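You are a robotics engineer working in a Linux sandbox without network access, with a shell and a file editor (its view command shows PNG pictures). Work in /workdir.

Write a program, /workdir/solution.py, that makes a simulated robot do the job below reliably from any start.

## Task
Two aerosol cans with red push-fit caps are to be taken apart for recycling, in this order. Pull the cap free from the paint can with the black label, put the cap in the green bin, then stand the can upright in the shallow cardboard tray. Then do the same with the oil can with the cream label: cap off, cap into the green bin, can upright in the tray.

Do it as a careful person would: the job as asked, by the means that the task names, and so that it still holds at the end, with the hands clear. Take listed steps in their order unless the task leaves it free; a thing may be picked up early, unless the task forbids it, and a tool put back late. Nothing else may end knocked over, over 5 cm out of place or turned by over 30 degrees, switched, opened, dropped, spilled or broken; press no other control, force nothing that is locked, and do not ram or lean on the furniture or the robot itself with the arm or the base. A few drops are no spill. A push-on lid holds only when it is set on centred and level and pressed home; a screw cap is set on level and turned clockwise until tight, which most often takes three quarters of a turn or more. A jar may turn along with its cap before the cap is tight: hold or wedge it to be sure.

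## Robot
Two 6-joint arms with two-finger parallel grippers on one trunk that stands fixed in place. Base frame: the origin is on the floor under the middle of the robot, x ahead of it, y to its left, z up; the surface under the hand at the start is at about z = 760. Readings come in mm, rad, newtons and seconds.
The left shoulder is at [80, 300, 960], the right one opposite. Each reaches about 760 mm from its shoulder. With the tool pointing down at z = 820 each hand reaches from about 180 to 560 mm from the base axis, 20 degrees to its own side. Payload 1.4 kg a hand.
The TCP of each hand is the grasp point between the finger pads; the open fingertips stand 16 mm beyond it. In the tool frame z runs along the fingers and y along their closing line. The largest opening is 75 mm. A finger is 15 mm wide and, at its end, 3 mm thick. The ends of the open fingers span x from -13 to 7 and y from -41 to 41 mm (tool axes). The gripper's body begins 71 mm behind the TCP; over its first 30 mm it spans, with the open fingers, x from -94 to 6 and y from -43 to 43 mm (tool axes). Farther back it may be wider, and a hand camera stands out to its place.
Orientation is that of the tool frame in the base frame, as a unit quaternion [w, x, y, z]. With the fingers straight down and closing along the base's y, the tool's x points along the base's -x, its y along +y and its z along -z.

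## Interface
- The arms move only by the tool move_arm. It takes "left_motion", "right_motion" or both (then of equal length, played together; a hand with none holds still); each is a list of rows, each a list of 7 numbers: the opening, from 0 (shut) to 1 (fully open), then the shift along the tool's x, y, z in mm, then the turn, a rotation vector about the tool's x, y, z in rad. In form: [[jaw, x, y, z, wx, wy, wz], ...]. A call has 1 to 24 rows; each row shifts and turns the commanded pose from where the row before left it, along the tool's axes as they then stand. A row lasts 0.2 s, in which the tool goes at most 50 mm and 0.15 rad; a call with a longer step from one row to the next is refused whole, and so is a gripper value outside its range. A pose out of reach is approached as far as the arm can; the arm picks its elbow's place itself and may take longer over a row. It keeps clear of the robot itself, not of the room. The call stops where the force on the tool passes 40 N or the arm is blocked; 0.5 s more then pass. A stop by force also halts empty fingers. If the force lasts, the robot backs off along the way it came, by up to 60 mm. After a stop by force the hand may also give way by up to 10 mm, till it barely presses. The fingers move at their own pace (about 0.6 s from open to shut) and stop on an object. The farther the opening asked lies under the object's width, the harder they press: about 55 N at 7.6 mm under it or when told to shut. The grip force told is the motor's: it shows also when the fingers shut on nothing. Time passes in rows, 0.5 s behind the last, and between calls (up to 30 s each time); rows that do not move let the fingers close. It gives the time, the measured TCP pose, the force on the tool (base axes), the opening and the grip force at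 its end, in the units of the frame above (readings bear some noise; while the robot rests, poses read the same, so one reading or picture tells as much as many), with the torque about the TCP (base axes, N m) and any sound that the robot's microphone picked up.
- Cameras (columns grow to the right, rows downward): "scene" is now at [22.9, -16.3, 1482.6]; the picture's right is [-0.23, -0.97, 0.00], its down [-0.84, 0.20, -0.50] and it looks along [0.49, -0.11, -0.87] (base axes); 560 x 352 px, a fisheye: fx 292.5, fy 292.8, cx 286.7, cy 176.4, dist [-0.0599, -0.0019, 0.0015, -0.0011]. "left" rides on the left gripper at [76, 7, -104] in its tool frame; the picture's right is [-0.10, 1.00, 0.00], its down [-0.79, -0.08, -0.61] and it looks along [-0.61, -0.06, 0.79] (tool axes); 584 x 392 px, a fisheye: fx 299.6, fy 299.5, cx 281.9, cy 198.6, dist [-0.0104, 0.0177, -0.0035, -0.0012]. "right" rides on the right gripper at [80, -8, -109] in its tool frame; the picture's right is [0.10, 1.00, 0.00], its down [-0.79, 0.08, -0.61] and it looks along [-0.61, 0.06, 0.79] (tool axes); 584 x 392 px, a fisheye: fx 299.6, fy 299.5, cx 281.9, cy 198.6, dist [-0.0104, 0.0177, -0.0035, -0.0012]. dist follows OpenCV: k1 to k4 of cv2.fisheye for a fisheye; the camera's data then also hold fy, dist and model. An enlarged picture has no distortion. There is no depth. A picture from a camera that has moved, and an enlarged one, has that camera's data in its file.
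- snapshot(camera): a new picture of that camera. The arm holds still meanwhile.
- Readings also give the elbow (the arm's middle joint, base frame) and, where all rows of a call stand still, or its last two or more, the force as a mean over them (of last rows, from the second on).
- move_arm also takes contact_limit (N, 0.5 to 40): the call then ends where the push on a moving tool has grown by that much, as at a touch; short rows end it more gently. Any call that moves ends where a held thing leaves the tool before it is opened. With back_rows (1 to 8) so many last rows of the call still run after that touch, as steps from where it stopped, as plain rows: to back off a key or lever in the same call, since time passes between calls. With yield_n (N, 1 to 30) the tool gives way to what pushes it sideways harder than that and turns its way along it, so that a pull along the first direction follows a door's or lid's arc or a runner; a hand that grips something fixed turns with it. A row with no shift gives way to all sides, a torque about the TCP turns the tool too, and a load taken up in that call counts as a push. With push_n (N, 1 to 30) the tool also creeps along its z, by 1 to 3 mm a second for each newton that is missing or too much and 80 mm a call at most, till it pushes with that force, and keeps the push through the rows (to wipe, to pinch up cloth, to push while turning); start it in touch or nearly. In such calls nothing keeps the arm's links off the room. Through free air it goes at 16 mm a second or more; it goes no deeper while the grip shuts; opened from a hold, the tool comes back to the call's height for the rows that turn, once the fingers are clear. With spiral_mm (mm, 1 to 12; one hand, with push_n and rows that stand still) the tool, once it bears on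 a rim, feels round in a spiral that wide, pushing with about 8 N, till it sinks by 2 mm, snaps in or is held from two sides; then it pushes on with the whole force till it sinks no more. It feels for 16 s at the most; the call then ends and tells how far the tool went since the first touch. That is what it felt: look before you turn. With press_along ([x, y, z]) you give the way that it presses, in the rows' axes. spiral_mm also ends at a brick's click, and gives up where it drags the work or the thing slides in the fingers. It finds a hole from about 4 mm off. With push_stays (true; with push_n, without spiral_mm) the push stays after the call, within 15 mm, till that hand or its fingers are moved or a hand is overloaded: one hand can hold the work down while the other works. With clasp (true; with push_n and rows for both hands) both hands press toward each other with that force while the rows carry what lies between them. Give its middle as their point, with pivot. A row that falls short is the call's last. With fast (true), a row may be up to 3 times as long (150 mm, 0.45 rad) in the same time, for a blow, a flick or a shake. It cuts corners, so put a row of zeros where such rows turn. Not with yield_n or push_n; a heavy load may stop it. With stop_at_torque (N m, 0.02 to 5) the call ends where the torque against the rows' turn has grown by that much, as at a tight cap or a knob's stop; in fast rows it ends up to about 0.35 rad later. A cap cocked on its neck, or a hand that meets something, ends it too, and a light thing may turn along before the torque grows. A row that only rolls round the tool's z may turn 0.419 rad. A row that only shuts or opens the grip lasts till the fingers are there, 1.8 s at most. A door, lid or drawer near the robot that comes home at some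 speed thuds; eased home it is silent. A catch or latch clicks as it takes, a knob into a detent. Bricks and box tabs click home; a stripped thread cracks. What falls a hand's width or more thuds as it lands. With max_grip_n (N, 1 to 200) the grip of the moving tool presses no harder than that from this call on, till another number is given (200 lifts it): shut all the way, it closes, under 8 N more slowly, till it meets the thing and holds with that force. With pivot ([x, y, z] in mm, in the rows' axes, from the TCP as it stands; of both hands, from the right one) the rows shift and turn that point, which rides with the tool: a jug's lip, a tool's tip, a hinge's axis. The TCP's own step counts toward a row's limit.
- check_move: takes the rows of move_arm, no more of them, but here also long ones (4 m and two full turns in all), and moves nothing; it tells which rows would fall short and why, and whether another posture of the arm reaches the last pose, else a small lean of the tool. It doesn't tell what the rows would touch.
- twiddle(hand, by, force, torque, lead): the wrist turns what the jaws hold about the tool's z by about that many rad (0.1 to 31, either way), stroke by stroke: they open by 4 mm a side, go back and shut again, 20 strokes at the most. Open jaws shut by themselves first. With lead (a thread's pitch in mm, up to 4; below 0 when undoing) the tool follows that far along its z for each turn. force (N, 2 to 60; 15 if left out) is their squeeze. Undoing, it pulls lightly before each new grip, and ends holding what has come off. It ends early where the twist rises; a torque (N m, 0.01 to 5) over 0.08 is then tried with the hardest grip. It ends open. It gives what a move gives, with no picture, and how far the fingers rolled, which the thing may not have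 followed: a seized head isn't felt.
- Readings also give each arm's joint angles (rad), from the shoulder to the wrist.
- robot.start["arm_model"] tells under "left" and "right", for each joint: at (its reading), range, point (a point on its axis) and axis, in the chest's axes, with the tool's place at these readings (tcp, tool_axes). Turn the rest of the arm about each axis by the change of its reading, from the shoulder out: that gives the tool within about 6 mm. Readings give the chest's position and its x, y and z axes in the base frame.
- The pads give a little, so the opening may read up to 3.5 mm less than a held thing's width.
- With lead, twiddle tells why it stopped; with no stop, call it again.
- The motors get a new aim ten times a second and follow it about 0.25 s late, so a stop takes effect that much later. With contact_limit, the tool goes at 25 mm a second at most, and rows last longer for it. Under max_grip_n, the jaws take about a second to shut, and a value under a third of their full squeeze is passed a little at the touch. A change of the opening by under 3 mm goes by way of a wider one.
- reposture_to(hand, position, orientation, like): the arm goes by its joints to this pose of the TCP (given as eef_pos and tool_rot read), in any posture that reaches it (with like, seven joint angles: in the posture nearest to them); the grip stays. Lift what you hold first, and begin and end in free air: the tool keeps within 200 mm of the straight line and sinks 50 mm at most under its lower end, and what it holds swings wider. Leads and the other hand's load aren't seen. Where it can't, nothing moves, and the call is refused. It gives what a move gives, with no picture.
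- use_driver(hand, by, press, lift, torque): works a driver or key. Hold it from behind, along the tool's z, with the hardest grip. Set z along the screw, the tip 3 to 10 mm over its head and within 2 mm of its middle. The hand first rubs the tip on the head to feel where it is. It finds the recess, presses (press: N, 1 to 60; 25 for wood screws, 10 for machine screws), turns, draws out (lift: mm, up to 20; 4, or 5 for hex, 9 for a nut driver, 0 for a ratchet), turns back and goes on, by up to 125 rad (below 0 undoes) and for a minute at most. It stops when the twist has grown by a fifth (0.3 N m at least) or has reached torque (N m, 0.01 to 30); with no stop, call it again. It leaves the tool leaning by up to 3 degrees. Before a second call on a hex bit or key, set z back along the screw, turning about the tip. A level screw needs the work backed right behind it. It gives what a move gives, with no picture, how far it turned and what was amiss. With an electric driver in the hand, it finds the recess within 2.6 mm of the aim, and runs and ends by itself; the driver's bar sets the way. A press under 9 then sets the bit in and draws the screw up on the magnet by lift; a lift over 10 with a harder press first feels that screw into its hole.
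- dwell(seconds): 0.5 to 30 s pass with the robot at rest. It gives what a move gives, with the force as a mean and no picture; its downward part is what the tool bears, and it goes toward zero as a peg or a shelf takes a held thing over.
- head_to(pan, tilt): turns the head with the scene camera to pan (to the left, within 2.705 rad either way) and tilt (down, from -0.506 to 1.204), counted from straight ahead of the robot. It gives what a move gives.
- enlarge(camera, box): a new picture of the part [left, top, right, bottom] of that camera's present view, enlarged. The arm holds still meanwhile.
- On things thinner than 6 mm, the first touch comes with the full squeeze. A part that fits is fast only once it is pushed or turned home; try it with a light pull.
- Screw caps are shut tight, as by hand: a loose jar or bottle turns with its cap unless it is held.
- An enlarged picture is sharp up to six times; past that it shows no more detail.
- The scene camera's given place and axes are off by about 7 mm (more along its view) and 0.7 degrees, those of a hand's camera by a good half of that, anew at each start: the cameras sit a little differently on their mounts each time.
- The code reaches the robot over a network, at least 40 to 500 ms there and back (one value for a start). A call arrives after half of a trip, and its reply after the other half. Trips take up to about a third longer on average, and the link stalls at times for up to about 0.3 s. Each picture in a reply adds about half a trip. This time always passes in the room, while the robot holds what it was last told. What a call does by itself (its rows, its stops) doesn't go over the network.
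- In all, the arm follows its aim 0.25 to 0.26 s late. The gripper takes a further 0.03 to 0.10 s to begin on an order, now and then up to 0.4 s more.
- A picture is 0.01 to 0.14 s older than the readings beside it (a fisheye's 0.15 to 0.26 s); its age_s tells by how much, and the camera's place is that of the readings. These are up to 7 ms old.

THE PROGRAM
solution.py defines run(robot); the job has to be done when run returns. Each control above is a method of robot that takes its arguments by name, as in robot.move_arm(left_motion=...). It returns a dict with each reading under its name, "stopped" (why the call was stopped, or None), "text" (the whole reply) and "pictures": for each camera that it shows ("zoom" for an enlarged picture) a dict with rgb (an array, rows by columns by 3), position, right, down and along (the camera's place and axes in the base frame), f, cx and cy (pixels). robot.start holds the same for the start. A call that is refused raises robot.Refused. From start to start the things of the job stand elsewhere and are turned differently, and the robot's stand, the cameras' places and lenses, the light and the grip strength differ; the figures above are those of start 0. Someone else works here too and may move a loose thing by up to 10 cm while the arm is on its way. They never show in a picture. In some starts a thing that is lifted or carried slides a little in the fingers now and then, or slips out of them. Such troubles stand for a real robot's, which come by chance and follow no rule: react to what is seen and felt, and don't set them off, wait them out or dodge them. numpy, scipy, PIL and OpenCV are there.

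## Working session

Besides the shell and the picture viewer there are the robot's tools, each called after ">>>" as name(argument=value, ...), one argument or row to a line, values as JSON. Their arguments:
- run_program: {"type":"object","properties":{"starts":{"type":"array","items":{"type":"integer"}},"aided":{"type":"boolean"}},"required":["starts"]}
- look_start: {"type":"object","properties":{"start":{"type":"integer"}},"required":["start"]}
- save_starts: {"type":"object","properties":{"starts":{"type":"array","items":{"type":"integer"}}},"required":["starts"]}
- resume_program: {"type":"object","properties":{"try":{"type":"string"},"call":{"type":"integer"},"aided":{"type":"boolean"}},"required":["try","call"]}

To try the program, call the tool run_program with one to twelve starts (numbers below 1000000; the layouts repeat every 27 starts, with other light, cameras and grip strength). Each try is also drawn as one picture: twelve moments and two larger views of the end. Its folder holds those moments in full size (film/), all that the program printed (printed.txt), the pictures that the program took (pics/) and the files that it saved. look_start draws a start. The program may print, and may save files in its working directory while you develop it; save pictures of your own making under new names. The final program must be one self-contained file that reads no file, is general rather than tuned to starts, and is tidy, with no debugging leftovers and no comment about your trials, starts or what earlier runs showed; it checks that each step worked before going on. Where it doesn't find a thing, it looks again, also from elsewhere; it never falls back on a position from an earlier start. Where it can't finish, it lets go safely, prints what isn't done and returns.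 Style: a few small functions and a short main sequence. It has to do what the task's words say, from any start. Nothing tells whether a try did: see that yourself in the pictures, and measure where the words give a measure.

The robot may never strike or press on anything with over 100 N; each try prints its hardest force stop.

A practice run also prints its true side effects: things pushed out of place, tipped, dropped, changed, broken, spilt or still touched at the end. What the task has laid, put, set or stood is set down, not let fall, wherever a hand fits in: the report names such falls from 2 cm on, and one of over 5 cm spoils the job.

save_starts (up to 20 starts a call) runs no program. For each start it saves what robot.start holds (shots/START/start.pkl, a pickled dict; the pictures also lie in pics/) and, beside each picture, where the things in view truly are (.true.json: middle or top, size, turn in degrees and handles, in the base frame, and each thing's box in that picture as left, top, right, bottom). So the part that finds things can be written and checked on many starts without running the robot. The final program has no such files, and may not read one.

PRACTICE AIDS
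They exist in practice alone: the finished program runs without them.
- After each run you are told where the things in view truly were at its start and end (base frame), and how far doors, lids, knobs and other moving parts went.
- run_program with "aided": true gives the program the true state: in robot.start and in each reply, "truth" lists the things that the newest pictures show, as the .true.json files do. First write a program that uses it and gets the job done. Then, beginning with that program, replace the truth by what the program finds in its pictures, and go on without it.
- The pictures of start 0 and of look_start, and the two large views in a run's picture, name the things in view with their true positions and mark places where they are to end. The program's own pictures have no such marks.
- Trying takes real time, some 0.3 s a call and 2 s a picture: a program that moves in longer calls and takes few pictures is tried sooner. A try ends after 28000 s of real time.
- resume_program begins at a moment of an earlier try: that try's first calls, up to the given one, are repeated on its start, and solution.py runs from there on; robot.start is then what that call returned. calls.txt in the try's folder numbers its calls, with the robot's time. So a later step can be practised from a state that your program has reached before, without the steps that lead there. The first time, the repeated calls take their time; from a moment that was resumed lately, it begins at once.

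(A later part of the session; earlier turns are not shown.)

```bash
cd /workdir/dev; cat p5_robot.py p6_see.py
```

```text
# ---------------------------------------------------------------- the robot

class Arm:
    """One arm: its readings, its commanded pose, and its load with the tool's pose on it."""

    def __init__(self, cell, hand):
        self.cell, self.hand = cell, hand
        self.jaw, self.load, self.grip = 1.0, None, None
        self.lens_shift, self.lens_score = np.zeros(3), 0.0
        self.read(cell.robot.start)
        self.command = self.tool

    def read(self, reply):
        axes = Rotation.from_quat(np.roll(reply[f"{self.hand}_tool_rot"], -1)).as_matrix()
        self.tool = make_pose(np.array(reply[f"{self.hand}_eef_pos"]), axes)
        self.opening = reply[f"{self.hand}_opening"]
        if self.load:
            self.load.pose = self.tool @ inverse(self.grip)

    def load_points(self):
        return carry(inverse(self.grip), self.load.hull()) if self.load else None

    def solids(self):
        return [arm_balls(self.hand, posture_of(self.hand, self.tool))] + ([self.load.solid()] if self.load else [])

    def holds_foot(self):
        return self.grip is FOOT_GRIP

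    def weight(self):
        return CAN_WEIGHT if self.load and self.load.kind != "cap" else 0.0

    def too_light(self):
        """Whether the hand droops clearly less under its command than a can would make it."""
        axis = pivots(self.hand, posture_of(self.hand, self.tool))[0][:3, 1]
        commands = np.array([self.command, braced(self.hand, self.tool, CAN_WEIGHT)])
        droop, due = Rotation.from_matrix((self.tool @ inverse(commands))[:, :3, :3]).as_rotvec() @ axis
        return droop < min(0.4 * due, due - 0.04)

    def keep_cap(self, cap):
        """Notes that of the can that it held by the cap the hand now has the cap alone."""
        can = self.load
        self.load, self.grip = cap, shift(z=cap.height - can.height) @ self.grip
        can.lose_cap(cap)

    def send(self, steps):
        """Runs steps of the commanded pose as the rows of one call."""
        rows = np.c_[np.full(len(steps), self.jaw), steps[:, :3, 3], Rotation.from_matrix(steps[:, :3, :3]).as_rotvec()]
        for step in steps:
            self.command = self.command @ step
        reply = self.cell.call("move_arm", **{f"{self.hand}_motion": rows.tolist()})
        if reply["stopped"] or "out of reach" in reply["text"]:
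            self.command = braced(self.hand, self.tool, self.weight() / 2)
        if reply["stopped"]:
            raise Trouble(f"the {self.hand} arm stopped: {reply['stopped']}")

    def steer(self, commands, pace=30.0):
        """Takes the commanded pose through poses, starting and ending gently; pace is mm a row."""
        poses = np.array([self.command, *commands])
        turns = Rotation.from_matrix(poses[:, :3, :3])
        angles = (turns[:-1].inv() * turns[1:]).magnitude()
        rows = np.maximum(norm(np.diff(poses[:, :3, 3], axis=0)), 330 * angles) / pace
        marks = np.r_[0, np.cumsum(rows + 1e-6)]
        calls = int(marks[-1] / 14) + 1
        share = np.r_[np.linspace(0, 1, int(1.5 * marks[-1] / calls) + 3), 1, 1]
        for call in range(calls):
            at = np.minimum((call + share * share * (3 - 2 * share)) / calls, 1) * marks[-1]
            positions = np.stack([np.interp(at, marks, poses[:, i, 3]) for i in range(3)], -1)
            path = make_pose(positions, Slerp(marks, turns)(at).as_matrix())
            self.send(inverse(path[:-1]) @ path[1:])

    def glide(self, tools, pace=30.0):
        """Takes the tool through poses, allowing for the weight of its load."""
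        self.steer(braced(self.hand, np.array(tools), self.weight()), pace)

    def travel(self, goal):
        """Takes the tool to a pose by a clear way."""
        if not self.load and norm((self.command - self.tool)[:3, 3]) > 14:
            self.command = self.tool  # an empty hand is where it is commanded to be
        self.glide(plan_route(self.cell, self, goal)[1:], 34.0 if self.load else 46.0)

    def nudge(self, goal):
        """Takes the tool straight to a pose, with the command as far off it as it now has to be."""
        self.steer([make_pose(goal[:3, 3] + self.command[:3, 3] - self.tool[:3, 3],
                              self.command[:3, :3] @ self.tool[:3, :3].T @ goal[:3, :3])], 15.0)

    def settle(self, goal, within=(3, 1.2, 3)):
        """Nudges the tool till it is at a pose, within so much along its axes."""
        for _ in range(4):
            self.nudge(goal)
            if np.all(abs(inverse(goal) @ self.tool)[:3, 3] < within):
                return
            if not self.load and norm((self.command - self.tool)[:3, 3]) > 23:
                self.command = self.tool
                raise Trouble(f"the {self.hand} hand is held up by something")

    def take(self, thing, grip):
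        """Shuts the fingers on a thing and checks the grip by its width."""
        self.jaw = 0.0
        self.send(shift(z=[0]))
        if self.opening < (42 if thing.kind == "cap" else 62):
            self.let_go()
            raise Trouble(f"the {self.hand} hand missed the {thing.name}")
        self.load, self.grip = thing, grip
        thing.pose = self.tool @ inverse(grip)

    def let_go(self):
        self.jaw, self.load, self.grip = 1.0, None, None
        self.send(shift(z=[0]))

    def look(self):
        """A picture of the hand's camera, placed by the fingers in it, with the hand left out."""
        picture = self.cell.snapshot(self.hand)
        if self.jaw == 1 and self.lens_score < 0.7:
            score, _, numbers = fit(picture, "dark", finger_outline, lambda x, y, z: self.tool @ shift(-x, -y, -z),
                                    scatter(0, [3.5, 2.5, 4], 600), 1.5)
            if score > max(self.lens_score, 0.4):
                self.lens_shift, self.lens_score = numbers, score
        picture["position"] = picture["position"] + self.tool[:3, :3] @ self.lens_shift
        finger = np.vstack([FINGER_EDGE, [[7, 26, -64], [7, 0, -64]]]) + [0, self.opening / 2, 0]
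        for side in (1, -1):
            hide(picture, carry(self.tool, finger * [1, side, 1]))
        hide(picture, carry(self.tool, vec(*grid([7, -60], np.linspace(-62, 62, 7), [-57, -100]))))
        return picture


class Cell:
    """The robot and all that it knows of its surroundings."""

    def __init__(self, robot):
        self.robot = robot
        self.arms = [Arm(self, hand) for hand in SIDE]
        self.bin = Box("green bin", (235, 150, 125), front=65, floor=4, green=True)
        self.tray = Box("tray", (385, 385, 72), front=72, floor=7, green=False)
        self.jobs = [(Thing("paint can", "capped", 147, 199, True), Thing("paint can's cap", "cap", 46, 51, True)),
                     (Thing("oil can", "capped", 130, 176, False), Thing("oil can's cap", "cap", 41, 46, True))]
        self.table, self.scene_shift, self.setbacks = None, np.zeros(3), 0

    def call(self, control, **arguments):
        """Uses a control that gives readings, and notices a load that is gone."""
        try:
            reply = getattr(self.robot, control)(**arguments)
        except self.robot.Refused as refusal:
            raise Trouble(f"{control} was refused: {refusal}") from refusal
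        for arm in self.arms:
            arm.read(reply)
        for arm in self.arms:
            if arm.load and arm.opening < 35:
                thing, arm.load, arm.grip, arm.command = arm.load, None, None, arm.tool
                raise Trouble(f"the {thing.name} slipped out of the {arm.hand} hand")
        return reply

    def snapshot(self, camera, box=None):
        """A new picture, or an enlarged part of one."""
        reply = self.robot.enlarge(camera=camera, box=box) if box else self.robot.snapshot(camera=camera)
        picture = dict(reply["pictures"]["zoom" if box else camera])
        picture.setdefault("fy", picture["f"])
        picture["position"] = np.array(picture["position"]) + (self.scene_shift if camera == "scene" else 0)
        picture["hidden"] = np.zeros(picture["rgb"].shape[:2], np.float32)
        return picture

    def recentre(self, offset):
        """Moves the scene camera, and all that it has found, to agree with a hand's camera."""
        self.scene_shift[:2] += offset
        for thing in (self.bin, self.tray, *self.loose_things()):
            thing.pose = shift(*offset) @ thing.pose

    def other(self, arm):
        return self.arms[arm is self.arms[0]]

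    def carriers(self, thing):
        return [arm for arm in self.arms if arm.load is thing]

    def loose_things(self):
        """The cans, and the caps that are off, unless a hand holds them."""
        things = [can for can, _ in self.jobs] + [cap for can, cap in self.jobs if can.kind == "bare"]
        return [thing for thing in things if not self.carriers(thing)]

    def at_home(self, thing):
        """Whether a cap is in the bin, or a bare can upright in the tray."""
        if thing.kind == "cap":
            return self.bin.depth(thing.middle()) > 0
        return thing.kind == "bare" and thing.upright() and self.tray.depth(thing.middle()) > 0

    def unfinished(self):
        return [(can, cap) for can, cap in self.jobs if not (can.done and cap.done)]

    def solids(self, *but):
        """What stands on the table, but for some things and the insides of some boxes. While
        any of it is unseen, that is all of the room there."""
        things = [thing for thing in self.loose_things() if thing not in but]
        if any(thing.pose is None for thing in (self.bin, self.tray, *things)):
            return [Solid(shift(z=TABLE), (2000, 2000), 0, 200)]
        return [*self.bin.solids(hollow=self.bin in but), *self.tray.solids(hollow=self.tray in but),
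                *[thing.solid() for thing in things]]

    def table_depth(self, points):
        """How far inside the table's edge points lie."""
        return -(points[..., :2] @ self.table[:, :2].T + self.table[:, 2]).max(-1)


# ---------------------------------------------------------------- looking

PARKED = np.array([1.55, 200, 270, 2.3, 0, 0])
SPREAD = np.array([1.85, 400, 250, 2.4, 0, 0])
REACHING = np.array([0.0, 380, 270, 2.1, 0, 0])
VIEWS = [(PARKED, 0.0), (SPREAD, 0.6), (SPREAD, -0.6), (REACHING, 0.7), (REACHING, -0.7)]  # the arms, the head's pan
SEEN = {"capped": 0.42, "bare": 0.33, "cap": 0.45}  # the least scores of a fit
NARROW_DOUBT, WIDE_DOUBT = 4.0, 16.0


def find_table(cell, picture):
    """Finds the table's edge, once."""
    brown = patches(picture, "brown", 5000)
    if cell.table is None and brown:
        cell.table = ConvexHull(on_level(picture, brown[0], TABLE)[:, :2]).equations
    return cell.table is not None


def box_seeds(cell, picture, box):
    """Sets of places and yaws at which to seek a box: round the green patches, or all over the table."""
    if box.green:
        points = [on_level(picture, patch, TABLE + 70) for patch in patches(picture, "green", 300)[:2]]
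        points, depth, period, doubt, count = np.vstack([np.zeros((0, 3)), *points]), 0, 2 * np.pi, 0.2, 500
    else:
        points = vec(*grid(np.arange(0, 1200, 6), np.arange(-900, 900, 6)), TABLE)
        depth, period, doubt, count = 120, np.pi / 2, 0.06, 3000
    points = points[cell.table_depth(points) > depth]
    return [np.c_[points[rng.integers(len(points), size=count), :2], rng.normal(yaw, doubt, count)]
            for yaw in np.arange(8) * period / 8 if len(points)]


def fit_box(picture, box, seeds, blur):
    """Fits a box, which may seem higher or lower than it stands; returns score and pose."""
    def place(x, y, yaw, z):
        return shift(z=z) @ standing(x, y, yaw)

    seeds = np.c_[seeds, rng.normal(0, 2 if box.green else 12, len(seeds))]
    score, _, numbers = fit(picture, "green" if box.green else "dark", box.outline, place, seeds, blur)
    return score, standing(*numbers[:3])


def find_box(cell, picture, box, anywhere):
    """Finds a box at or near its last place, or else anywhere. What was put into it goes along."""
    if box is cell.tray and cell.bin.pose is not None:
        picture = without(picture, cell.bin.solids(hollow=False))
    score, least = 0, 0.55 if box.green else 0.27
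    if box.pose is not None:
        last = [*box.pose[:2, 3], np.arctan2(box.pose[1, 0], box.pose[0, 0])]
        same = fit_box(picture, box, scatter(last, [12, 12, 0.04]), 2.5)
        moved = fit_box(picture, box, scatter(last, [60, 60, 0.15], 6000), 3)
        score, pose = moved if moved[0] > max(same[0], least) + 0.06 else same
    if score < least and anywhere:
        fits = [fit_box(picture, box, seeds, 4) for seeds in box_seeds(cell, picture, box)]
        score, pose = best_fit([(0, None), *fits])
    if score >= least:
        for thing in cell.loose_things():
            if thing.done and box.depth(thing.middle()) > 0:
                thing.pose = shift(*(pose - box.pose)[:3, 3]) @ thing.pose
        box.pose = pose
    return score >= least


def label_fits(picture, thing, pose):
    """Whether the thing is red where it should be: one can is so under its rim, one at its foot."""
    eye = carry(inverse(pose), picture["position"][None])[0]
    angle, level = grid(np.arctan2(eye[1], eye[0]) + np.linspace(-0.8, 0.8, 7), [-4, 0, 4])
    points = carry(pose @ shift(z=[thing.rim - 12, 10]), vec(RADIUS * np.cos(angle), RADIUS * np.sin(angle), level))
    high, low = sample(tint(picture, "red"), project(picture, points)).mean(1) > 0.4
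    return high == thing.banded and not (high and low and thing.kind != "cap")


def refit(picture, thing, pose, height, doubt):
    """Fits a thing near a pose, letting it lean about a point of its axis; returns score and pose."""
    def place(x, y, z, about_x, about_y):
        return pose @ shift(x, y, z) @ tip(vec(0, 0, height), about_x, about_y)

    spread = doubt * np.array([1, 1, 0.75, 0.008, 0.008])
    fits = [fit(picture, "red", thing.outline, place, scatter(0, spread, 4000), blur + doubt / 8) for blur in (1, 2.5)]
    return best_fit(fits)[:2]


def past_walls(cell, picture, spot):
    """A picture without the boxes' walls that stand between its camera and a spot on the table."""
    ends = np.array([picture["position"], vec(*spot[:2], TABLE)])
    walls = [wall for box in (cell.bin, cell.tray) if box.pose is not None for wall in box.solids(hollow=True)]
    between = [wall for wall in walls if carry(inverse(wall.pose), ends)[:, np.argmin(wall.half)].prod() < 0]
    return without(picture, between)


def confirmed(cell, picture, thing, pose):
    """Whether a thing shows at a pose also in an enlarged picture, and no other thing is there."""
    middle = carry(pose, vec([0], 0, thing.height / 2))
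    others = [other for other in cell.loose_things() if other.done and other is not thing]
    if any(norm(other.middle() - middle[0]) < 50 for other in others):
        return False
    corner = np.clip(project(picture, middle)[0] - 70, 0, np.array(picture["hidden"].shape[::-1]) - 140).astype(int)
    close = past_walls(cell, scene_picture(cell, [*corner.tolist(), *(corner + 140).tolist()]), middle[0])
    score, seen = refit(close, thing, pose, thing.height / 2, NARROW_DOUBT)
    return score > SEEN[thing.kind] and label_fits(close, thing, seen)


def find_thing(cell, picture, thing, anywhere):
    """Finds a thing as it last stood; with anywhere, also standing or lying at any red patch."""
    searches = []
    if thing.pose is not None:
        searches.append((standing, scatter(thing.pose[:2, 3], [40, 40] if anywhere else [10, 10], 600)))
    for patch in patches(picture, "red") if anywhere else []:
        red_at = 25 if thing.kind == "cap" else thing.rim if thing.banded or thing.kind == "capped" else 15
        upright, flat = on_level(picture, patch, TABLE + red_at), on_level(picture, patch, TABLE + RADIUS)
        if len(upright) and cell.table_depth(upright.mean(0)) > -40:
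            searches.append((standing, scatter(upright.mean(0)[:2], [30, 30], 600)))
        if len(flat) and cell.table_depth(flat.mean(0)) > -40 and thing.pose is not None:
            searches.append((thing.lying, scatter([*flat.mean(0)[:2], 0], [thing.rim / 3, thing.rim / 3, 3], 4000)))
    fits = [fit(past_walls(cell, picture, seeds.mean(0)), "red", thing.outline, place, seeds, 2.5)
            for place, seeds in searches]
    for score, pose, _ in sorted(fits, key=lambda found: -found[0])[:4]:
        if score > 0.7 * SEEN[thing.kind] and confirmed(cell, picture, thing, pose):
            thing.pose = pose
            thing.done = cell.at_home(thing)
            hide(picture, carry(pose, thing.hull()))
            return True
    return False


def scene_picture(cell, box=None):
    """A picture of the scene camera, with the arms and their loads left out."""
    picture = cell.snapshot("scene", box)
    for arm in cell.arms:
        posture = posture_of(arm.hand, arm.tool)
        balls, shoulder = arm_balls(arm.hand, posture), pivots(arm.hand, posture)[2]
        centres = np.vstack([balls.centres, carry(shoulder, vec(0, 0, np.linspace(0, UPPER_ARM, 6)))])
        for centre, radius in zip(centres, np.r_[balls.radii + 8, [54] * 6]):
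            hide(picture, centre + radius * aim(*grid(np.arange(12) * np.pi / 6, np.linspace(-1.3, 1.3, 6)))[:, :3, 2])
        if arm.load:
            hide(picture, carry(arm.load.pose, arm.load.hull()), rim=6)
    return picture


def look_round(cell, pan=0.0):
    """Turns the head toward the table and takes a picture."""
    cell.call("head_to", pan=pan, tilt=0.9)
    cell.call("dwell", seconds=0.5)
    return scene_picture(cell)


def park(arm, posture=PARKED):
    """Takes a hand out of the way, to a posture that is given for the left arm. With a load it
    goes only as far toward there as is safe for that."""
    goal = tool_at(arm.hand, posture * [SIDE[arm.hand], 1, 1, 1, 1, 1])
    if arm.load:
        goal = plan_aside(arm.cell, arm, arm.cell.other(arm).solids(), goal)
    if norm(goal[:3, 3] - arm.tool[:3, 3]) > 30:
        arm.travel(goal)


def find_all(cell, picture, missing):
    """Seeks the missing boxes and things in a picture, and strikes out those that it finds."""
    clear_view = not any(arm.load for arm in cell.arms)
    for box in (cell.bin, cell.tray):
        if box in missing and find_box(cell, picture, box, anywhere=clear_view):
            missing.remove(box)
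    for anywhere in (False, True):
        for thing in cell.loose_things():
            if thing not in missing:
                hide(picture, carry(thing.pose, thing.hull()))
            elif find_thing(cell, picture, thing, anywhere):
                missing.remove(thing)


def survey(cell):
    """Finds the boxes and the loose things, from as many views as it takes. An arm may hide
    what has been seen before and is not to be picked up next."""
    boxes = [cell.bin, cell.tray]
    missing = boxes + [thing for thing in cell.loose_things() if not (thing.kind == "cap" and thing.done)]
    for posture, pan in VIEWS:
        for arm in cell.arms:
            if not arm.load or (posture is not PARKED and arm.load is not cell.other(arm).load):
                park(arm, posture)
        picture = look_round(cell, pan)
        if find_table(cell, picture):
            find_all(cell, picture, missing)
        due = (cell.unfinished() or [cell.loose_things()])[0]
        needed = [thing for thing in missing if thing.pose is None or thing in due]
        if not needed and not any(box in missing for box in boxes):
            return
    for can, cap in cell.jobs:
        if can in needed and can.kind == "capped" and can.pose is not None:
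            can.lose_cap(cap)  # it may have come off in a fall
    if needed:
        raise Trouble("can't find the " + " or the ".join(thing.name for thing in needed))


def sight(arm, thing, pose, grip, doubt):
    """The pose of a thing that should be within doubt of a pose, as the hand's camera sees it."""
    picture, least = arm.look(), SEEN[thing.kind] * (0.82 if arm.cell.carriers(thing) else 1)
    for spread in (doubt, WIDE_DOUBT):
        score, seen = refit(picture, thing, pose, grip[2, 3], spread)
        if score >= least:
            return seen
    raise Trouble(f"the {thing.name} is not where it was")


def sight_bin(cell, arm):
    """Places the bin as a hand over it sees it; returns the move from where it seemed to be."""
    def place(end, x, y, z, yaw, about_x, about_y):
        return tip(arm.tool[:3, 3], about_x, about_y) @ shift(x, y, z) @ cell.bin.pose @ turn("z", end + yaw)

    picture, seeds = arm.look(), scatter(0, [12, 12, 6, 0.04, 0.03, 0.03], 4000)
    hide(picture, carry(arm.load.pose, arm.load.hull()), rim=6)
    fits = [fit(picture, "green", cell.bin.outline, partial(place, end), seeds, 6) for end in (0, np.pi)]
    score, _, numbers = best_fit(fits)
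    if score < 0.45 or norm(numbers[:2]) > 38 + 4 * cell.setbacks:
        raise Trouble("the bin is not where it was")
    seen = shift(*numbers[:3]) @ cell.bin.pose @ turn("z", numbers[3])
    moved = seen @ inverse(cell.bin.pose)
    cell.recentre(numbers[:2])
    cell.bin.pose = shift(z=-numbers[2]) @ seen
    return moved


def sight_cap(cell, arm, cap):
    """Finds a cap in the bin as the red there that no other cap accounts for."""
    picture = arm.look()
    points = on_level(picture, (tint(picture, "red") > 0.5) & (picture["hidden"] == 0), TABLE + 35)
    points = points[cell.bin.depth(points) > 0]
    for _, each in cell.jobs:
        points = points[norm(points - each.middle()) > 45] if each.done else points
    if len(points) < 300:
        raise Trouble(f"the {cap.name} does not show in the bin")
    return standing(*np.median(points, 0)[:2])
```

```bash
cd /workdir/dev; cat p7_steps.py; cat dbg.py; cat mk.sh
```

```text
# ---------------------------------------------------------------- the steps

def grasp(arm, thing, tool, grip):
    """Comes up to a thing, corrects the aim by the hand's camera and takes hold."""
    arm.travel(tool @ shift(z=-STAND_OFF))
    pose = sight(arm, thing, tool @ inverse(grip), grip, WIDE_DOUBT)
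    drift = (pose @ grip - tool)[:2, 3] * (not arm.cell.carriers(thing))
    if norm(drift) > 38 + 4 * arm.cell.setbacks:
        raise Trouble(f"the {thing.name} is not where it seemed to be")
    for _ in range(3):
        arm.settle(pose @ grip @ shift(z=-45), within=(5, 2, 5))
        pose = sight(arm, thing, pose, grip, NARROW_DOUBT)
        if np.all(abs(inverse(arm.tool) @ pose @ grip)[:2, 3] < [10, 5]):
            break
    arm.settle(pose @ grip @ shift(z=-22), within=(5, 1.2, 5))
    arm.settle(pose @ grip)
    if norm((pose @ grip - arm.tool)[:3, 3]) > 13:
        arm.cell.recentre(drift)
        raise Trouble(f"the {arm.hand} hand can't get to the {thing.name}")
    arm.take(thing, grip)


def weigh(cell, arm):
    """Checks that a can which one hand holds by its cap does hang from that."""
    for can, cap in cell.jobs:
        if cell.carriers(can) == [arm] and arm.grip[2, 3] > can.rim and arm.too_light():
            arm.keep_cap(cap)
            raise Trouble(f"the {can.name} has parted from its cap")


def bin_ease(cell, arm):
    """How well an arm reaches into the bin, from 0 to 1."""
    cap = cell.jobs[0][1]
    return np.clip(plan_bin(cell, arm, replace(cap), shift(z=cap.height / 2) @ aim(0, 0.7))[1] / 0.25, 0, 1)


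def tray_ease(cell, arm, can):
    """For each way to grip a bare can, how well an arm then reaches into the tray, from 0 to 1."""
    return np.clip(plan_tray(cell, arm, can, grips(replace(can, kind="bare", pose=np.eye(4))))[1] / 0.6, 0, 1)


def onward_ease(cell, arm, thing):
    """For each way to grip a thing, how well an arm can then do what is to be done with it. A
    fallen can is best gripped so that it can be stood up at once, or else squarely from above."""
    ways = grips(thing)
    if thing.kind == "cap":
        return np.full(len(ways), bin_ease(cell, arm))
    if not thing.upright():
        return np.eye(len(ways))[0] + 1 - 2 * abs(ways[:, 2, 2])
    if thing.kind == "bare":
        return tray_ease(cell, arm, thing)
    meetings = np.array([plan_meeting(cell, arm, thing, way, FOOT_GRIP)[0] for way in ways])
    return bin_ease(cell, arm) + 0.5 * tray_ease(cell, arm, thing).max() + 0.6 * np.maximum(meetings, 1.5)


def pick_up(cell, thing, arms):
    """Lifts a thing with the free hand that suits it and its goal best. After setbacks the
    choice of the grip varies, so as not to repeat what failed."""
    ways, plans = grips(thing), []
    for arm in arms:
        tools, eases = reach(arm, thing.pose, ways, cell.solids(thing, cell.tray))
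        if not arm.load and eases.max() > 0:
            near = 1 - norm(thing.middle() - MOUNT[arm.hand][:3, 3]) / 1000
            onward = onward_ease(cell, arm, thing)[:, None]
            merits = (eases > 0) * (6 * np.minimum(eases, 0.3) + eases + near + 2 * onward)
            best = best_index(merits * rng.uniform(1, 1 + 0.03 * cell.setbacks, merits.shape))
            plans.append((merits[best], arm, tools[best], ways[best[0]]))
    if not plans:
        raise Trouble(f"no free hand can grip the {thing.name}")
    _, arm, tool, grip = max(plans, key=lambda plan: plan[0])
    make_room(cell, arm, tool @ shift(z=[0, -STAND_OFF]))
    grasp(arm, thing, tool, grip)
    arm.glide([shift(z=OVER_TABLE) @ arm.tool], 20.0)
    weigh(cell, arm)
    return arm


def join_hands(cell, carrier, ways, worths=0.0):
    """Brings the carrier's load to the other hand, which grips it in the best of some ways."""
    taker = cell.other(carrier)
    merits, helds, takens = zip(*[plan_meeting(cell, carrier, carrier.load, carrier.grip, way) for way in ways])
    if max(merits) <= 0:
        raise Trouble(f"the hands can't meet at the {carrier.load.name}")
    best = np.argmax((np.array(merits) > 0) * (np.array(merits) + worths))
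    park(taker)
    carrier.travel(helds[best])
    grasp(taker, carrier.load, carrier.tool @ inverse(helds[best]) @ takens[best], ways[best])


def pull_cap(cell, can, cap):
    """Pulls the cap along the can's axis, and rocks it more and more till it comes."""
    holder, puller = sorted(cell.arms, key=lambda arm: arm.grip[2, 3])
    neck, start = holder.tool @ inverse(holder.grip) @ shift(z=can.rim), puller.tool
    apart, pulling = norm((puller.tool - holder.tool)[:3, 3]), braced(puller.hand, start, PULL)
    for step in range(10):
        rock = turn("x", 0.035 * step * (-1) ** step)
        puller.steer([neck @ shift(z=30 + 4 * step) @ rock @ inverse(neck) @ pulling], 15.0)
        if norm((puller.tool - holder.tool)[:3, 3]) > apart + 30:
            puller.keep_cap(cap)
            return puller.glide([neck @ shift(z=85) @ inverse(neck) @ start])
    raise Trouble(f"the {can.name}'s cap does not come off")


def hand_over(cell, giver):
    """The other hand takes a bare can by its top, and the giver lets go of its foot."""
    can, taker = giver.load, cell.other(giver)
    if not taker.load:
        join_hands(cell, giver, grips(can), tray_ease(cell, taker, can))
    level = giver.tool
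    taker.glide([taker.tool])
    giver.steer([level])
    giver.let_go()
    giver.glide([giver.tool @ shift(z=-40), level @ shift(z=-STAND_OFF)])
    return taker


def set_down(arm, goal):
    """Lowers the load toward a tool pose till something bears it, and lets go."""
    heights = [np.inf, arm.tool[2, 3] - goal[2, 3]]
    for _ in range(20):
        arm.nudge(shift(z=heights[-1] - np.clip(heights[-1] - 15, 7, 30)) @ goal)
        heights.append(arm.tool[2, 3] - goal[2, 3])
        pressing = arm.tool[2, 3] - arm.command[2, 3]
        if pressing > (3 if heights[-3] - heights[-1] < 5 else 15) or heights[-1] < -30:
            break
    if not -30 < heights[-1] < 38:
        raise Trouble(f"the {arm.load.name} did not come to rest where it should")
    arm.steer([shift(z=-3) @ arm.tool])
    arm.let_go()


def stand(arm, goal):
    """Stands the load down from above a tool pose and draws the hand back."""
    set_down(arm, goal)
    arm.glide([arm.tool @ shift(z=-STAND_OFF)])


def make_room(cell, arm, tools):
    """Gets the other arm out of the way of these tool poses."""
    other, balls = cell.other(arm), arm_balls(arm.hand, posture_of(arm.hand, tools))
    if other.load:
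        busy = Balls(balls.centres.reshape(-1, 3), np.tile(balls.radii, len(tools)))
        other.travel(plan_aside(cell, other, [busy], other.tool))
    else:
        park(other)


def put_aside(cell, arm, taker):
    """Stands the arm's load on the table, where the taker can reach it. A fallen can that is
    gripped too low to be stood up is laid down so that it can be gripped better."""
    low = arm.load.kind != "cap" and arm.grip[2, 3] < arm.load.rim - 40
    goal = plan_lay(cell, arm) if low else plan_relay(cell, arm, taker)
    make_room(cell, arm, shift(z=[0, OVER_TABLE]) @ goal)
    arm.travel(shift(z=OVER_TABLE) @ goal)
    stand(arm, goal)


def empty_hands(cell):
    """Stands whatever the hands hold on the table."""
    for arm in cell.arms:
        if arm.load and not arm.holds_foot() and len(cell.carriers(arm.load)) < 2:
            put_aside(cell, arm, cell.other(arm) if arm.load.kind == "cap" else arm)
    for arm in cell.arms:
        if arm.holds_foot():
            put_aside(cell, hand_over(cell, arm), cell.other(arm))


def relay(cell, arm, taker):
    """Passes the arm's load to the taker by way of the table."""
    thing = arm.load
    put_aside(cell, arm, taker)
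    empty_hands(cell)
    pick_up(cell, thing, [taker])


def put_in_bin(cell, arm, goal):
    """Sets the held cap on the bin's floor and checks that it is there."""
    cap = arm.load
    make_room(cell, arm, shift(z=[0, OVER_BIN, OVER_BIN + 50]) @ goal)
    arm.travel(shift(z=OVER_BIN) @ goal)
    goal = sight_bin(cell, arm) @ goal
    arm.settle(shift(z=OVER_BIN) @ goal, within=(6, 3, 6))
    set_down(arm, goal)
    arm.nudge(shift(z=OVER_BIN) @ goal)
    cap.pose, cap.done = sight_cap(cell, arm, cap), True


def uncap(cell, can, cap):
    """Takes the cap off, after passing the can on if only the other hand reaches the bin."""
    arm = (cell.carriers(can) or [pick_up(cell, can, cell.arms)])[0]
    other = cell.other(arm)
    if not other.load and not arm.holds_foot():
        if arm.grip[2, 3] < can.rim:
            return relay(cell, arm, arm)
        if bin_ease(cell, arm) < 0.3 and bin_ease(cell, other) > 0.5:
            return relay(cell, arm, other)
    if not other.load:
        join_hands(cell, arm, grips(can) if arm.holds_foot() else [FOOT_GRIP])
    return pull_cap(cell, can, cap)


def bin_cap(cell, cap):
    """Takes a cap that is off to the bin, or to the hand that reaches the bin."""
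    if not cell.carriers(cap):
        if not any(bin_ease(cell, arm) > 0.3 for arm in cell.arms if not arm.load):
            empty_hands(cell)
        pick_up(cell, cap, cell.arms)
    arm, = cell.carriers(cap)
    goal, easy = plan_bin(cell, arm, cap, arm.grip)
    if easy > 0:
        put_in_bin(cell, arm, goal)
    else:
        relay(cell, arm, cell.other(arm))


def stand_in_tray(cell, can):
    """Takes a bare can to the tray, or to the hand that reaches the tray."""
    arms = cell.carriers(can) or [pick_up(cell, can, cell.arms)]
    arm = min(arms, key=lambda each: each.grip[2, 3])
    if arm.holds_foot():
        arm = hand_over(cell, arm)
    park(cell.other(arm))
    (goal,), (easy,) = plan_tray(cell, arm, can, arm.grip[None])
    if easy < 0.25 * tray_ease(cell, cell.other(arm), can).max():
        relay(cell, arm, cell.other(arm))
    elif easy > 0:
        arm.travel(shift(z=OVER_TRAY) @ goal)
        planned, seen = cell.tray.pose, find_box(cell, look_round(cell), cell.tray, anywhere=False)
        drift = (cell.tray.pose - planned)[:3, 3]
        if not seen or norm(drift) > 20:
            raise Trouble("the tray is not where it was")
        stand(arm, shift(*drift / 2) @ goal)
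        can.done = True
    else:
        relay(cell, arm, arm)


def recycle(cell, can, cap):
    """Takes one can through its steps, from wherever it has got to."""
    for _ in range(12):
        if can.kind == "bare" and not cap.done:
            bin_cap(cell, cap)
        elif not can.upright():
            arm = (cell.carriers(can) or [pick_up(cell, can, cell.arms)])[0]
            put_aside(cell, arm, arm)
        elif can.kind == "capped":
            uncap(cell, can, cap)
        elif not can.done:
            stand_in_tray(cell, can)


def withdraw(cell, arm):
    """Draws a hand up or back, whichever way is clearest; an empty one opens first."""
    if arm.jaw < 1 and not arm.load:
        arm.let_go()
    ups, backs, leans = grid([0, 50, 110], [0, 50, 100], [0, -0.2, -0.4])
    shares = np.linspace(0.25, 1, 4)[:, None]
    tools = shift(z=shares * ups) @ arm.tool @ shift(z=-shares * backs) @ turn("y", shares ** 2 * leans)
    postures, other, load = posture_of(arm.hand, tools), cell.other(arm).solids(), arm.load_points()
    gaps = clearance(arm.hand, postures, [*cell.solids(cell.bin, cell.tray), *other], load)
    gaps[-1] = clearance(arm.hand, postures[-1], [*cell.solids(), *other], load)
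    strain = -np.minimum(slack(postures).min(0), 0)
    merits = np.minimum(gaps, 40).mean(0) - (ups + backs) / 50 + 30 * leans - 300 * strain
    arm.glide(tools[:, merits.argmax()])


def take_stock(cell):
    """Draws the hands back, unless both hold the same can, and looks at the scene anew."""
    cell.call("dwell", seconds=1.0)
    for arm in cell.arms:
        if not arm.load or len(cell.carriers(arm.load)) < 2:
            withdraw(cell, arm)
            weigh(cell, arm)
    survey(cell)


def give_up(cell):
    """Puts down what the hands hold and tells what is not done."""
    for _ in range(3):
        try:
            empty_hands(cell)
        except Trouble as trouble:
            print(trouble)
    undone = [f"the {thing.name} is not in the {box.name}" for job in cell.jobs
              for thing, box in zip(job, (cell.tray, cell.bin)) if not thing.done]
    print("Not done:", ", ".join(undone) or "the cans could not be checked in the tray")


def run(robot):
    cell = Cell(robot)
    for _ in range(12):
        try:
            take_stock(cell)
            if not cell.unfinished():
                return print("Both caps are in the bin and both cans stand in the tray.")
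            recycle(cell, *cell.unfinished()[0])
        except Trouble as trouble:
            print(trouble)
            cell.setbacks += 1
    return give_up(cell)


# ================================================================ debugging only
import pickle, time, traceback
np.set_printoptions(precision=1, suppress=True, linewidth=200)
_out, _fits, _state = open("out.txt", "w"), [], {}
def log(*a):
    _print(f"{_state.get('clock', 0):6.1f}", *a, file=_out, flush=True)
def _short(a):
    if isinstance(a, Arm): return a.hand
    if isinstance(a, (Thing, Box)): return a.name
    if isinstance(a, np.ndarray) and a.shape == (4, 4): return f"{a[:3, 3].round()}p{np.degrees(np.arcsin(np.clip(-a[2, 2], -1, 1))):.0f}"
    return ""
def _wrap(name):
    inner = globals()[name]
    def outer(*a, **k):
        log(name, *filter(None, map(_short, a)))
        return inner(*a, **k)
    globals()[name] = outer
for _name in "survey grasp pull_cap hand_over set_down put_aside put_in_bin stand withdraw".split(): _wrap(_name)
_call = Cell.call
def _logged_call(self, control, **k):
    robot = self.robot
    class Spy:
        Refused = robot.Refused
        def __getattr__(s, n):
            def f(**kk):
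                r = getattr(robot, n)(**kk); _state["clock"] = r["clock"]; _state["reply"] = r; return r
            return f
    self.robot = Spy()
    try:
        return _call(self, control, **k)
    finally:
        self.robot = robot
        r = _state["reply"]
        extra = [l for l in r["text"].split("\n") if l.strip() and not l.startswith(("left", "right", "chest", "head", "clock", "stops so far", "picture")) or "out of reach" in l]
        for arm in self.arms:
            rows = k.get(arm.hand + "_motion")
            if rows:
                rot = np.degrees(Rotation.from_matrix(arm.command[:3, :3] @ arm.tool[:3, :3].T).as_rotvec())
                log("   mv", arm.hand[0], len(rows), arm.tool[:3, 3], "off", (arm.command - arm.tool)[:3, 3], rot, "F", np.array(r[arm.hand + "_force"]).round(), "op", arm.opening)
        if extra: log("   TEXT", extra)
Cell.call = _logged_call
_snapshot = Cell.snapshot
def _logged_snapshot(self, camera, box=None):
    robot = self.robot
    class Spy:
        def snapshot(s, **k):
            r = robot.snapshot(**k); _state["truth"] = r.get("truth"); return r
        def enlarge(s, **k): return robot.enlarge(**k)
    self.robot = Spy()
    try: picture = _snapshot(self, camera, box)
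    finally: self.robot = robot
    picture.update(truth=_state["truth"], camera="zoom" if box else camera, clock=_state.get("clock"), tools={a.hand: a.tool for a in self.arms}, fits=[])
    _fits.append(picture)
    return picture
Cell.snapshot = _logged_snapshot
_fit = fit
def fit(picture, colour, outline, place, seeds, blur):
    score, pose, numbers = _fit(picture, colour, outline, place, seeds, blur)
    who = getattr(outline, "__self__", None)
    name = f"{who.name}/{getattr(who, 'kind', '')}" if who else "fingers"
    o = outline(picture["position"], pose[None])
    picture["fits"].append(dict(name=name, score=score, pose=pose, numbers=numbers, hidden=picture["hidden"] > 0, start=place(*seeds.mean(0)[:, None])[0],
                                uv=project(picture, o[0])[0][abs(o[2][0]).sum(-1) > 0]))
    if picture["camera"] != "scene" or score > 0.15:
        log("  fit", len(_fits) - 1, picture["camera"], name, f"{score:.2f}", np.where(abs(seeds.std(0)) < 1, np.degrees(numbers), numbers))
    return score, pose, numbers
_light = Arm.too_light
def _logged_light(self):
    axis = pivots(self.hand, posture_of(self.hand, self.tool))[0][:3, 1]
    commands = np.array([self.command, braced(self.hand, self.tool, CAN_WEIGHT)])
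    log("  WEIGH", np.degrees(Rotation.from_matrix((self.tool @ inverse(commands))[:, :3, :3]).as_rotvec() @ axis))
    return _light(self)
Arm.too_light = _logged_light
_print = print
def print(*a):
    log("PRINT", *a); _print(*a)
_run = run
def run(robot):
    t0 = time.process_time()
    try: _run(robot)
    except Exception: log(traceback.format_exc()); _print("CRASH", traceback.format_exc()[-100:])
    finally:
        for p in _fits:
            p["jpg"] = cv2.imencode(".jpg", p.pop("rgb"), [1, 96, cv2.IMWRITE_JPEG_SAMPLING_FACTOR, 0x111111])[1]
            p["hidden"] = np.packbits(p["hidden"] > 0)
            for f in p["fits"]: f["hidden"] = np.packbits(f["hidden"])
        pickle.dump(_fits, open("log.pkl", "wb")); log("cpu", time.process_time() - t0)
#!/bin/bash
# ./mk.sh [extra debug parts]
cd /workdir/dev; cat p[1-7]_*.py "$@" > ../solution.py; python -c "import ast;ast.parse(open('../solution.py').read())"; wc -l ../solution.py
```

```bash
cd /workdir/runs/031_start2176; ls; ls pics | tail -30; awk '{print substr($0,1,200)}' calls.txt | tail -75 | head -50
```

```text
calls.txt
film
film.png
pics
printed.txt
solution.py
187_scene.json
187_scene.png
188_zoom.json
188_zoom.png
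189_zoom.json
189_zoom.png
195_scene.json
195_scene.png
196_zoom.json
196_zoom.png
197_zoom.json
197_zoom.png
203_scene.json
203_scene.png
204_zoom.json
204_zoom.png
205_zoom.json
205_zoom.png
212_scene.json
212_scene.png
213_zoom.json
213_zoom.png
214_zoom.json
214_zoom.png
220_scene.json
220_scene.png
221_zoom.json
221_zoom.png
222_zoom.json
222_zoom.png
118 305.6 s enlarge
119 308.2 s dwell
120 309.8 s move_arm
121 311.4 s move_arm
122 312.6 s head_to
123 313.9 s dwell
124 314.1 s snapshot
125 316.3 s enlarge
126 317.9 s enlarge
127 320.5 s dwell
128 322.1 s move_arm
129 323.7 s move_arm
130 325.0 s head_to
131 326.3 s dwell
132 326.6 s snapshot
133 328.8 s enlarge
134 330.3 s enlarge
135 333.0 s dwell
136 334.6 s move_arm
137 336.1 s move_arm
138 337.4 s head_to
139 338.6 s dwell
140 338.9 s snapshot
141 341.0 s enlarge
142 342.5 s enlarge
143 345.2 s dwell
144 346.8 s move_arm
145 348.3 s move_arm
146 351.1 s move_arm
147 352.3 s head_to
148 353.6 s dwell
149 353.8 s snapshot
150 355.9 s enlarge
151 357.3 s enlarge
152 360.0 s dwell
153 361.6 s move_arm
154 363.2 s move_arm
155 364.4 s head_to
156 365.7 s dwell
157 365.9 s snapshot
158 368.0 s enlarge
159 369.6 s enlarge
160 372.2 s dwell
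161 373.8 s move_arm
162 375.4 s move_arm
163 376.7 s head_to
164 378.0 s dwell
165 378.3 s snapshot
166 380.2 s enlarge
167 381.5 s enlarge
```

```bash
cd /workdir/dev; ./mk.sh dbg.py; cat t_fake.py; cat sm.py
```

```text
1574 ../solution.py
import glob,sys,time,pickle,json
exec(''.join(open(f).read() for f in sorted(glob.glob('p[1-7]_*.py'))))
np.set_printoptions(precision=2,suppress=True,linewidth=200)
def layout(s):
    th={}
    for c in('scene','left','right'): th.update({t['name']:t for t in json.load(open(f'../shots/{s}/pics/000_{c}.true.json'))['things']})
    d=pickle.load(open(f'../shots/{s}/start.pkl','rb')); p=dict(d['pictures']['scene']); p['position']=np.array(p['position']); p['hidden']=np.zeros(p['rgb'].shape[:2],np.float32)
    return d,p,th
class Fake:
    class Refused(Exception): pass
    def __init__(s,d):
        s.start=d; s.T={h:make_pose(np.array(d[h+'_eef_pos']),Rotation.from_quat(np.roll(d[h+'_tool_rot'],-1)).as_matrix()) for h in SIDE}; s.o={h:75 for h in SIDE}; s.n=0; s.worst=9
    def reply(s):
        r=dict(stopped=None,text='')
        for h in SIDE: r.update({h+'_eef_pos':s.T[h][:3,3].copy(),h+'_tool_rot':np.roll(Rotation.from_matrix(s.T[h][:3,:3]).as_quat(),1),h+'_opening':s.o[h]})
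        return r
    def dwell(s,**k): return s.reply()
    def move_arm(s,**k):
        for h in SIDE:
            rows=k.get(h+'_motion',[]); assert len(rows)<=24
            for r in rows:
                assert norm(np.array(r[1:4]))<=50 and norm(np.array(r[4:]))<=.15,r
                s.T[h]=s.T[h]@make_pose(np.array(r[1:4]),Rotation.from_rotvec(r[4:]).as_matrix()); s.o[h]=75 if r[0] else 65; s.n+=1
                s.worst=min(s.worst,slack(posture_of(h,s.T[h])))
        return s.reply()
def desc(arm,T): c=posture_of(arm.hand,T); return f"{arm.hand[0]}{np.degrees(np.arcsin(-T[2,2])):.0f}".replace('  ',' ')
def survey(cell):
    for a in cell.arms: park(a)
    if cell.table is None:
        b,t=TH.get('parts bin'),TH['small cardboard tray']
        tb=on_level(P,patches(P,'brown')[0],TABLE); cell.table=ConvexHull(tb[:,:2]).equations
        _fb(cell,P,cell.bin,True); cell.tray.pose=standing(*t['centre'][:2],np.radians(t['yaw']))
        if b: OUT.append(f"yaw {(np.degrees(np.arctan2(*cell.bin.pose[1::-1,0]))-b['yaw'])%360:.0f}")
        for (can,_),n in zip(cell.jobs,('spray can','penetrating oil can')): can.pose=standing(*TH[n]['centre'][:2])
sight=lambda arm,thing,pose,grip,doubt:pose
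sight_bin=lambda cell,arm:np.eye(4)
def sight_cap(cell,arm,cap): return standing(*cap.middle()[:2])
look_round=lambda *a:P
_fb=find_box
CAN_WEIGHT=PULL=0
def find_box(*a,**k): return True
def weigh(*a): pass
def set_down(arm,goal): arm.glide([goal]); arm.let_go()
def wrap(name,f):
    g=globals()[name]
    def h(*a,**k):
        r=g(*a,**k); OUT.append(f(r,*a)); assert len(OUT)<32,OUT; return r
    globals()[name]=h
wrap('pick_up',lambda r,c,t,a:f"|pick {desc(r,r.tool)}")
wrap('grasp',lambda r,a,t,tool,g:f"m{a.hand[0]}{np.degrees(np.arcsin(-g[2,2])):.0f}/z{t.pose[2,3]:.0f}/t{np.degrees(np.arccos(t.pose[2,2])):.0f}/td{a.cell.table_depth(t.pose[:3,3]):.0f}" if t.pose[2,3]>800 else '')
wrap('put_in_bin',lambda r,c,a,g:f"bin {desc(a,g)} x{(inverse(c.bin.pose)@g)[0,3]:.0f} sl{slack(posture_of(a.hand,g)):.1f}")
wrap('relay',lambda r,c,a,t:'RELAY')
wrap('stand',lambda r,a,g:f"stand {desc(a,g)} sl{slack(posture_of(a.hand,g)):.1f} in{min(a.cell.tray.depth(c.middle()) if c.kind=='bare' else 999 for c,_ in a.cell.jobs):.0f}")
_pr=plan_route
def plan_route(cell,arm,goal):
    try: r=_pr(cell,arm,goal)
    except Trouble:
        c=posture_of(arm.hand,arm.tool); OUT.append(f"[{desc(arm,arm.tool)} {c} {[int(clearance(arm.hand,c,[k])) for k in [*cell.solids(arm.load),*cell.other(arm).solids()]]} goal {clearance(arm.hand,posture_of(arm.hand,goal),cell.other(arm).solids()):.0f}]"); raise
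    pass; g=clearance(arm.hand,posture_of(arm.hand,r),[*cell.solids(arm.load),*cell.other(arm).solids()],arm.load_points())
    if g[5:-5].min()<18: OUT.append(f'(gap {g[5:-5].min():.0f})')
    return r
if __name__=='__main__':
  for s in map(int,sys.argv[1:]):
    d,P,TH=layout(s); OUT=[]; f=Fake(d); t0=time.time(); _p=print
    print=lambda t:OUT.append('!'+str(t)[:40].replace('Both caps are in the bin and both cans s','ok'))
    try: run(f)
    except AssertionError: OUT.append('LOOP')
    print=_p
    print(s,f'{time.time()-t0:.0f}s rows {f.n} worst {f.worst:.2f}',*OUT,flush=True)
import sys,re,glob
for f in sorted(glob.glob(f'/workdir/runs/{sys.argv[1]}*/out.txt')):
    out=f.split('/')[-2]+':'
    for l in open(f):
        m=re.search(r'fit (\d+) (\w+) (.*?)/?(\w*) (-?\d\.\d\d) ',l)
        if m and m[2]!='scene' and 'fingers' not in l:
            tag=m[1]+m[2][0]+(m[4][:1] or m[3][-3:]); 
            if f' {tag}=' in out:
                i=out.rindex(f' {tag}=')+len(tag)+2; out=out[:i]+max(out[i:i+2],m[5][2:] if m[5][0]=='0' else '99')+out[i+2:]
            else: out+=f" {tag}={m[5][2:] if m[5][0]=='0' else '99'}"
        elif 'PRINT' in l: out+=' !'+l.split('PRINT')[1].strip()[:28]
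        elif 'TEXT' in l and 'pop' not in l: out+=' T:'+l.split('TEXT')[1].strip()[:40]
        elif 'TEXT' in l: out+=' pop'
        elif ' mv ' in l and ' 1 [' in l and float(l.split('op')[1])<74: out+=f" g{l.split('op')[1].strip()}"
    print(out[:int(sys.argv[2]) if len(sys.argv)>2 else 700])
```

>>> run_program(
  starts=[2176],
  aided=true,
)

```text
start 2176: the program ran to its end; ended at 553 s after 217 calls; force stops 0; side effects: none; picture: runs/032_start2176/film.png
truly, at the start (base frame, mm): spray can middle [337.0, -168.0, 849.0], turned 146.0 degrees; lid middle [337.0, -168.0, 933.0], turned 146.0 degrees; bin green top [533.0, 41.0, 764.0], turned 125.0 degrees; small cardboard tray middle [771.0, -204.0, 796.0], turned -139.0 degrees; penetrating oil can middle [779.0, 334.0, 841.0], turned 131.0 degrees; lid middle [779.0, 334.0, 913.0], turned 131.0 degrees; parts bin middle [533.0, 41.0, 822.0], turned 125.0 degrees
truly, at the end (base frame, mm): spray can middle [634.0, -206.0, 853.0], turned 96.0 degrees; lid middle [596.0, 55.0, 797.0], turned -20.0 degrees; small cardboard tray middle [772.0, -204.0, 796.0], turned -139.0 degrees; penetrating oil can middle [721.0, -318.0, 845.0], turned -6.0 degrees; lid middle [500.0, 64.0, 787.0], turned 71.0 degrees
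Both caps are in the bin and both cans stand in the tray.
```

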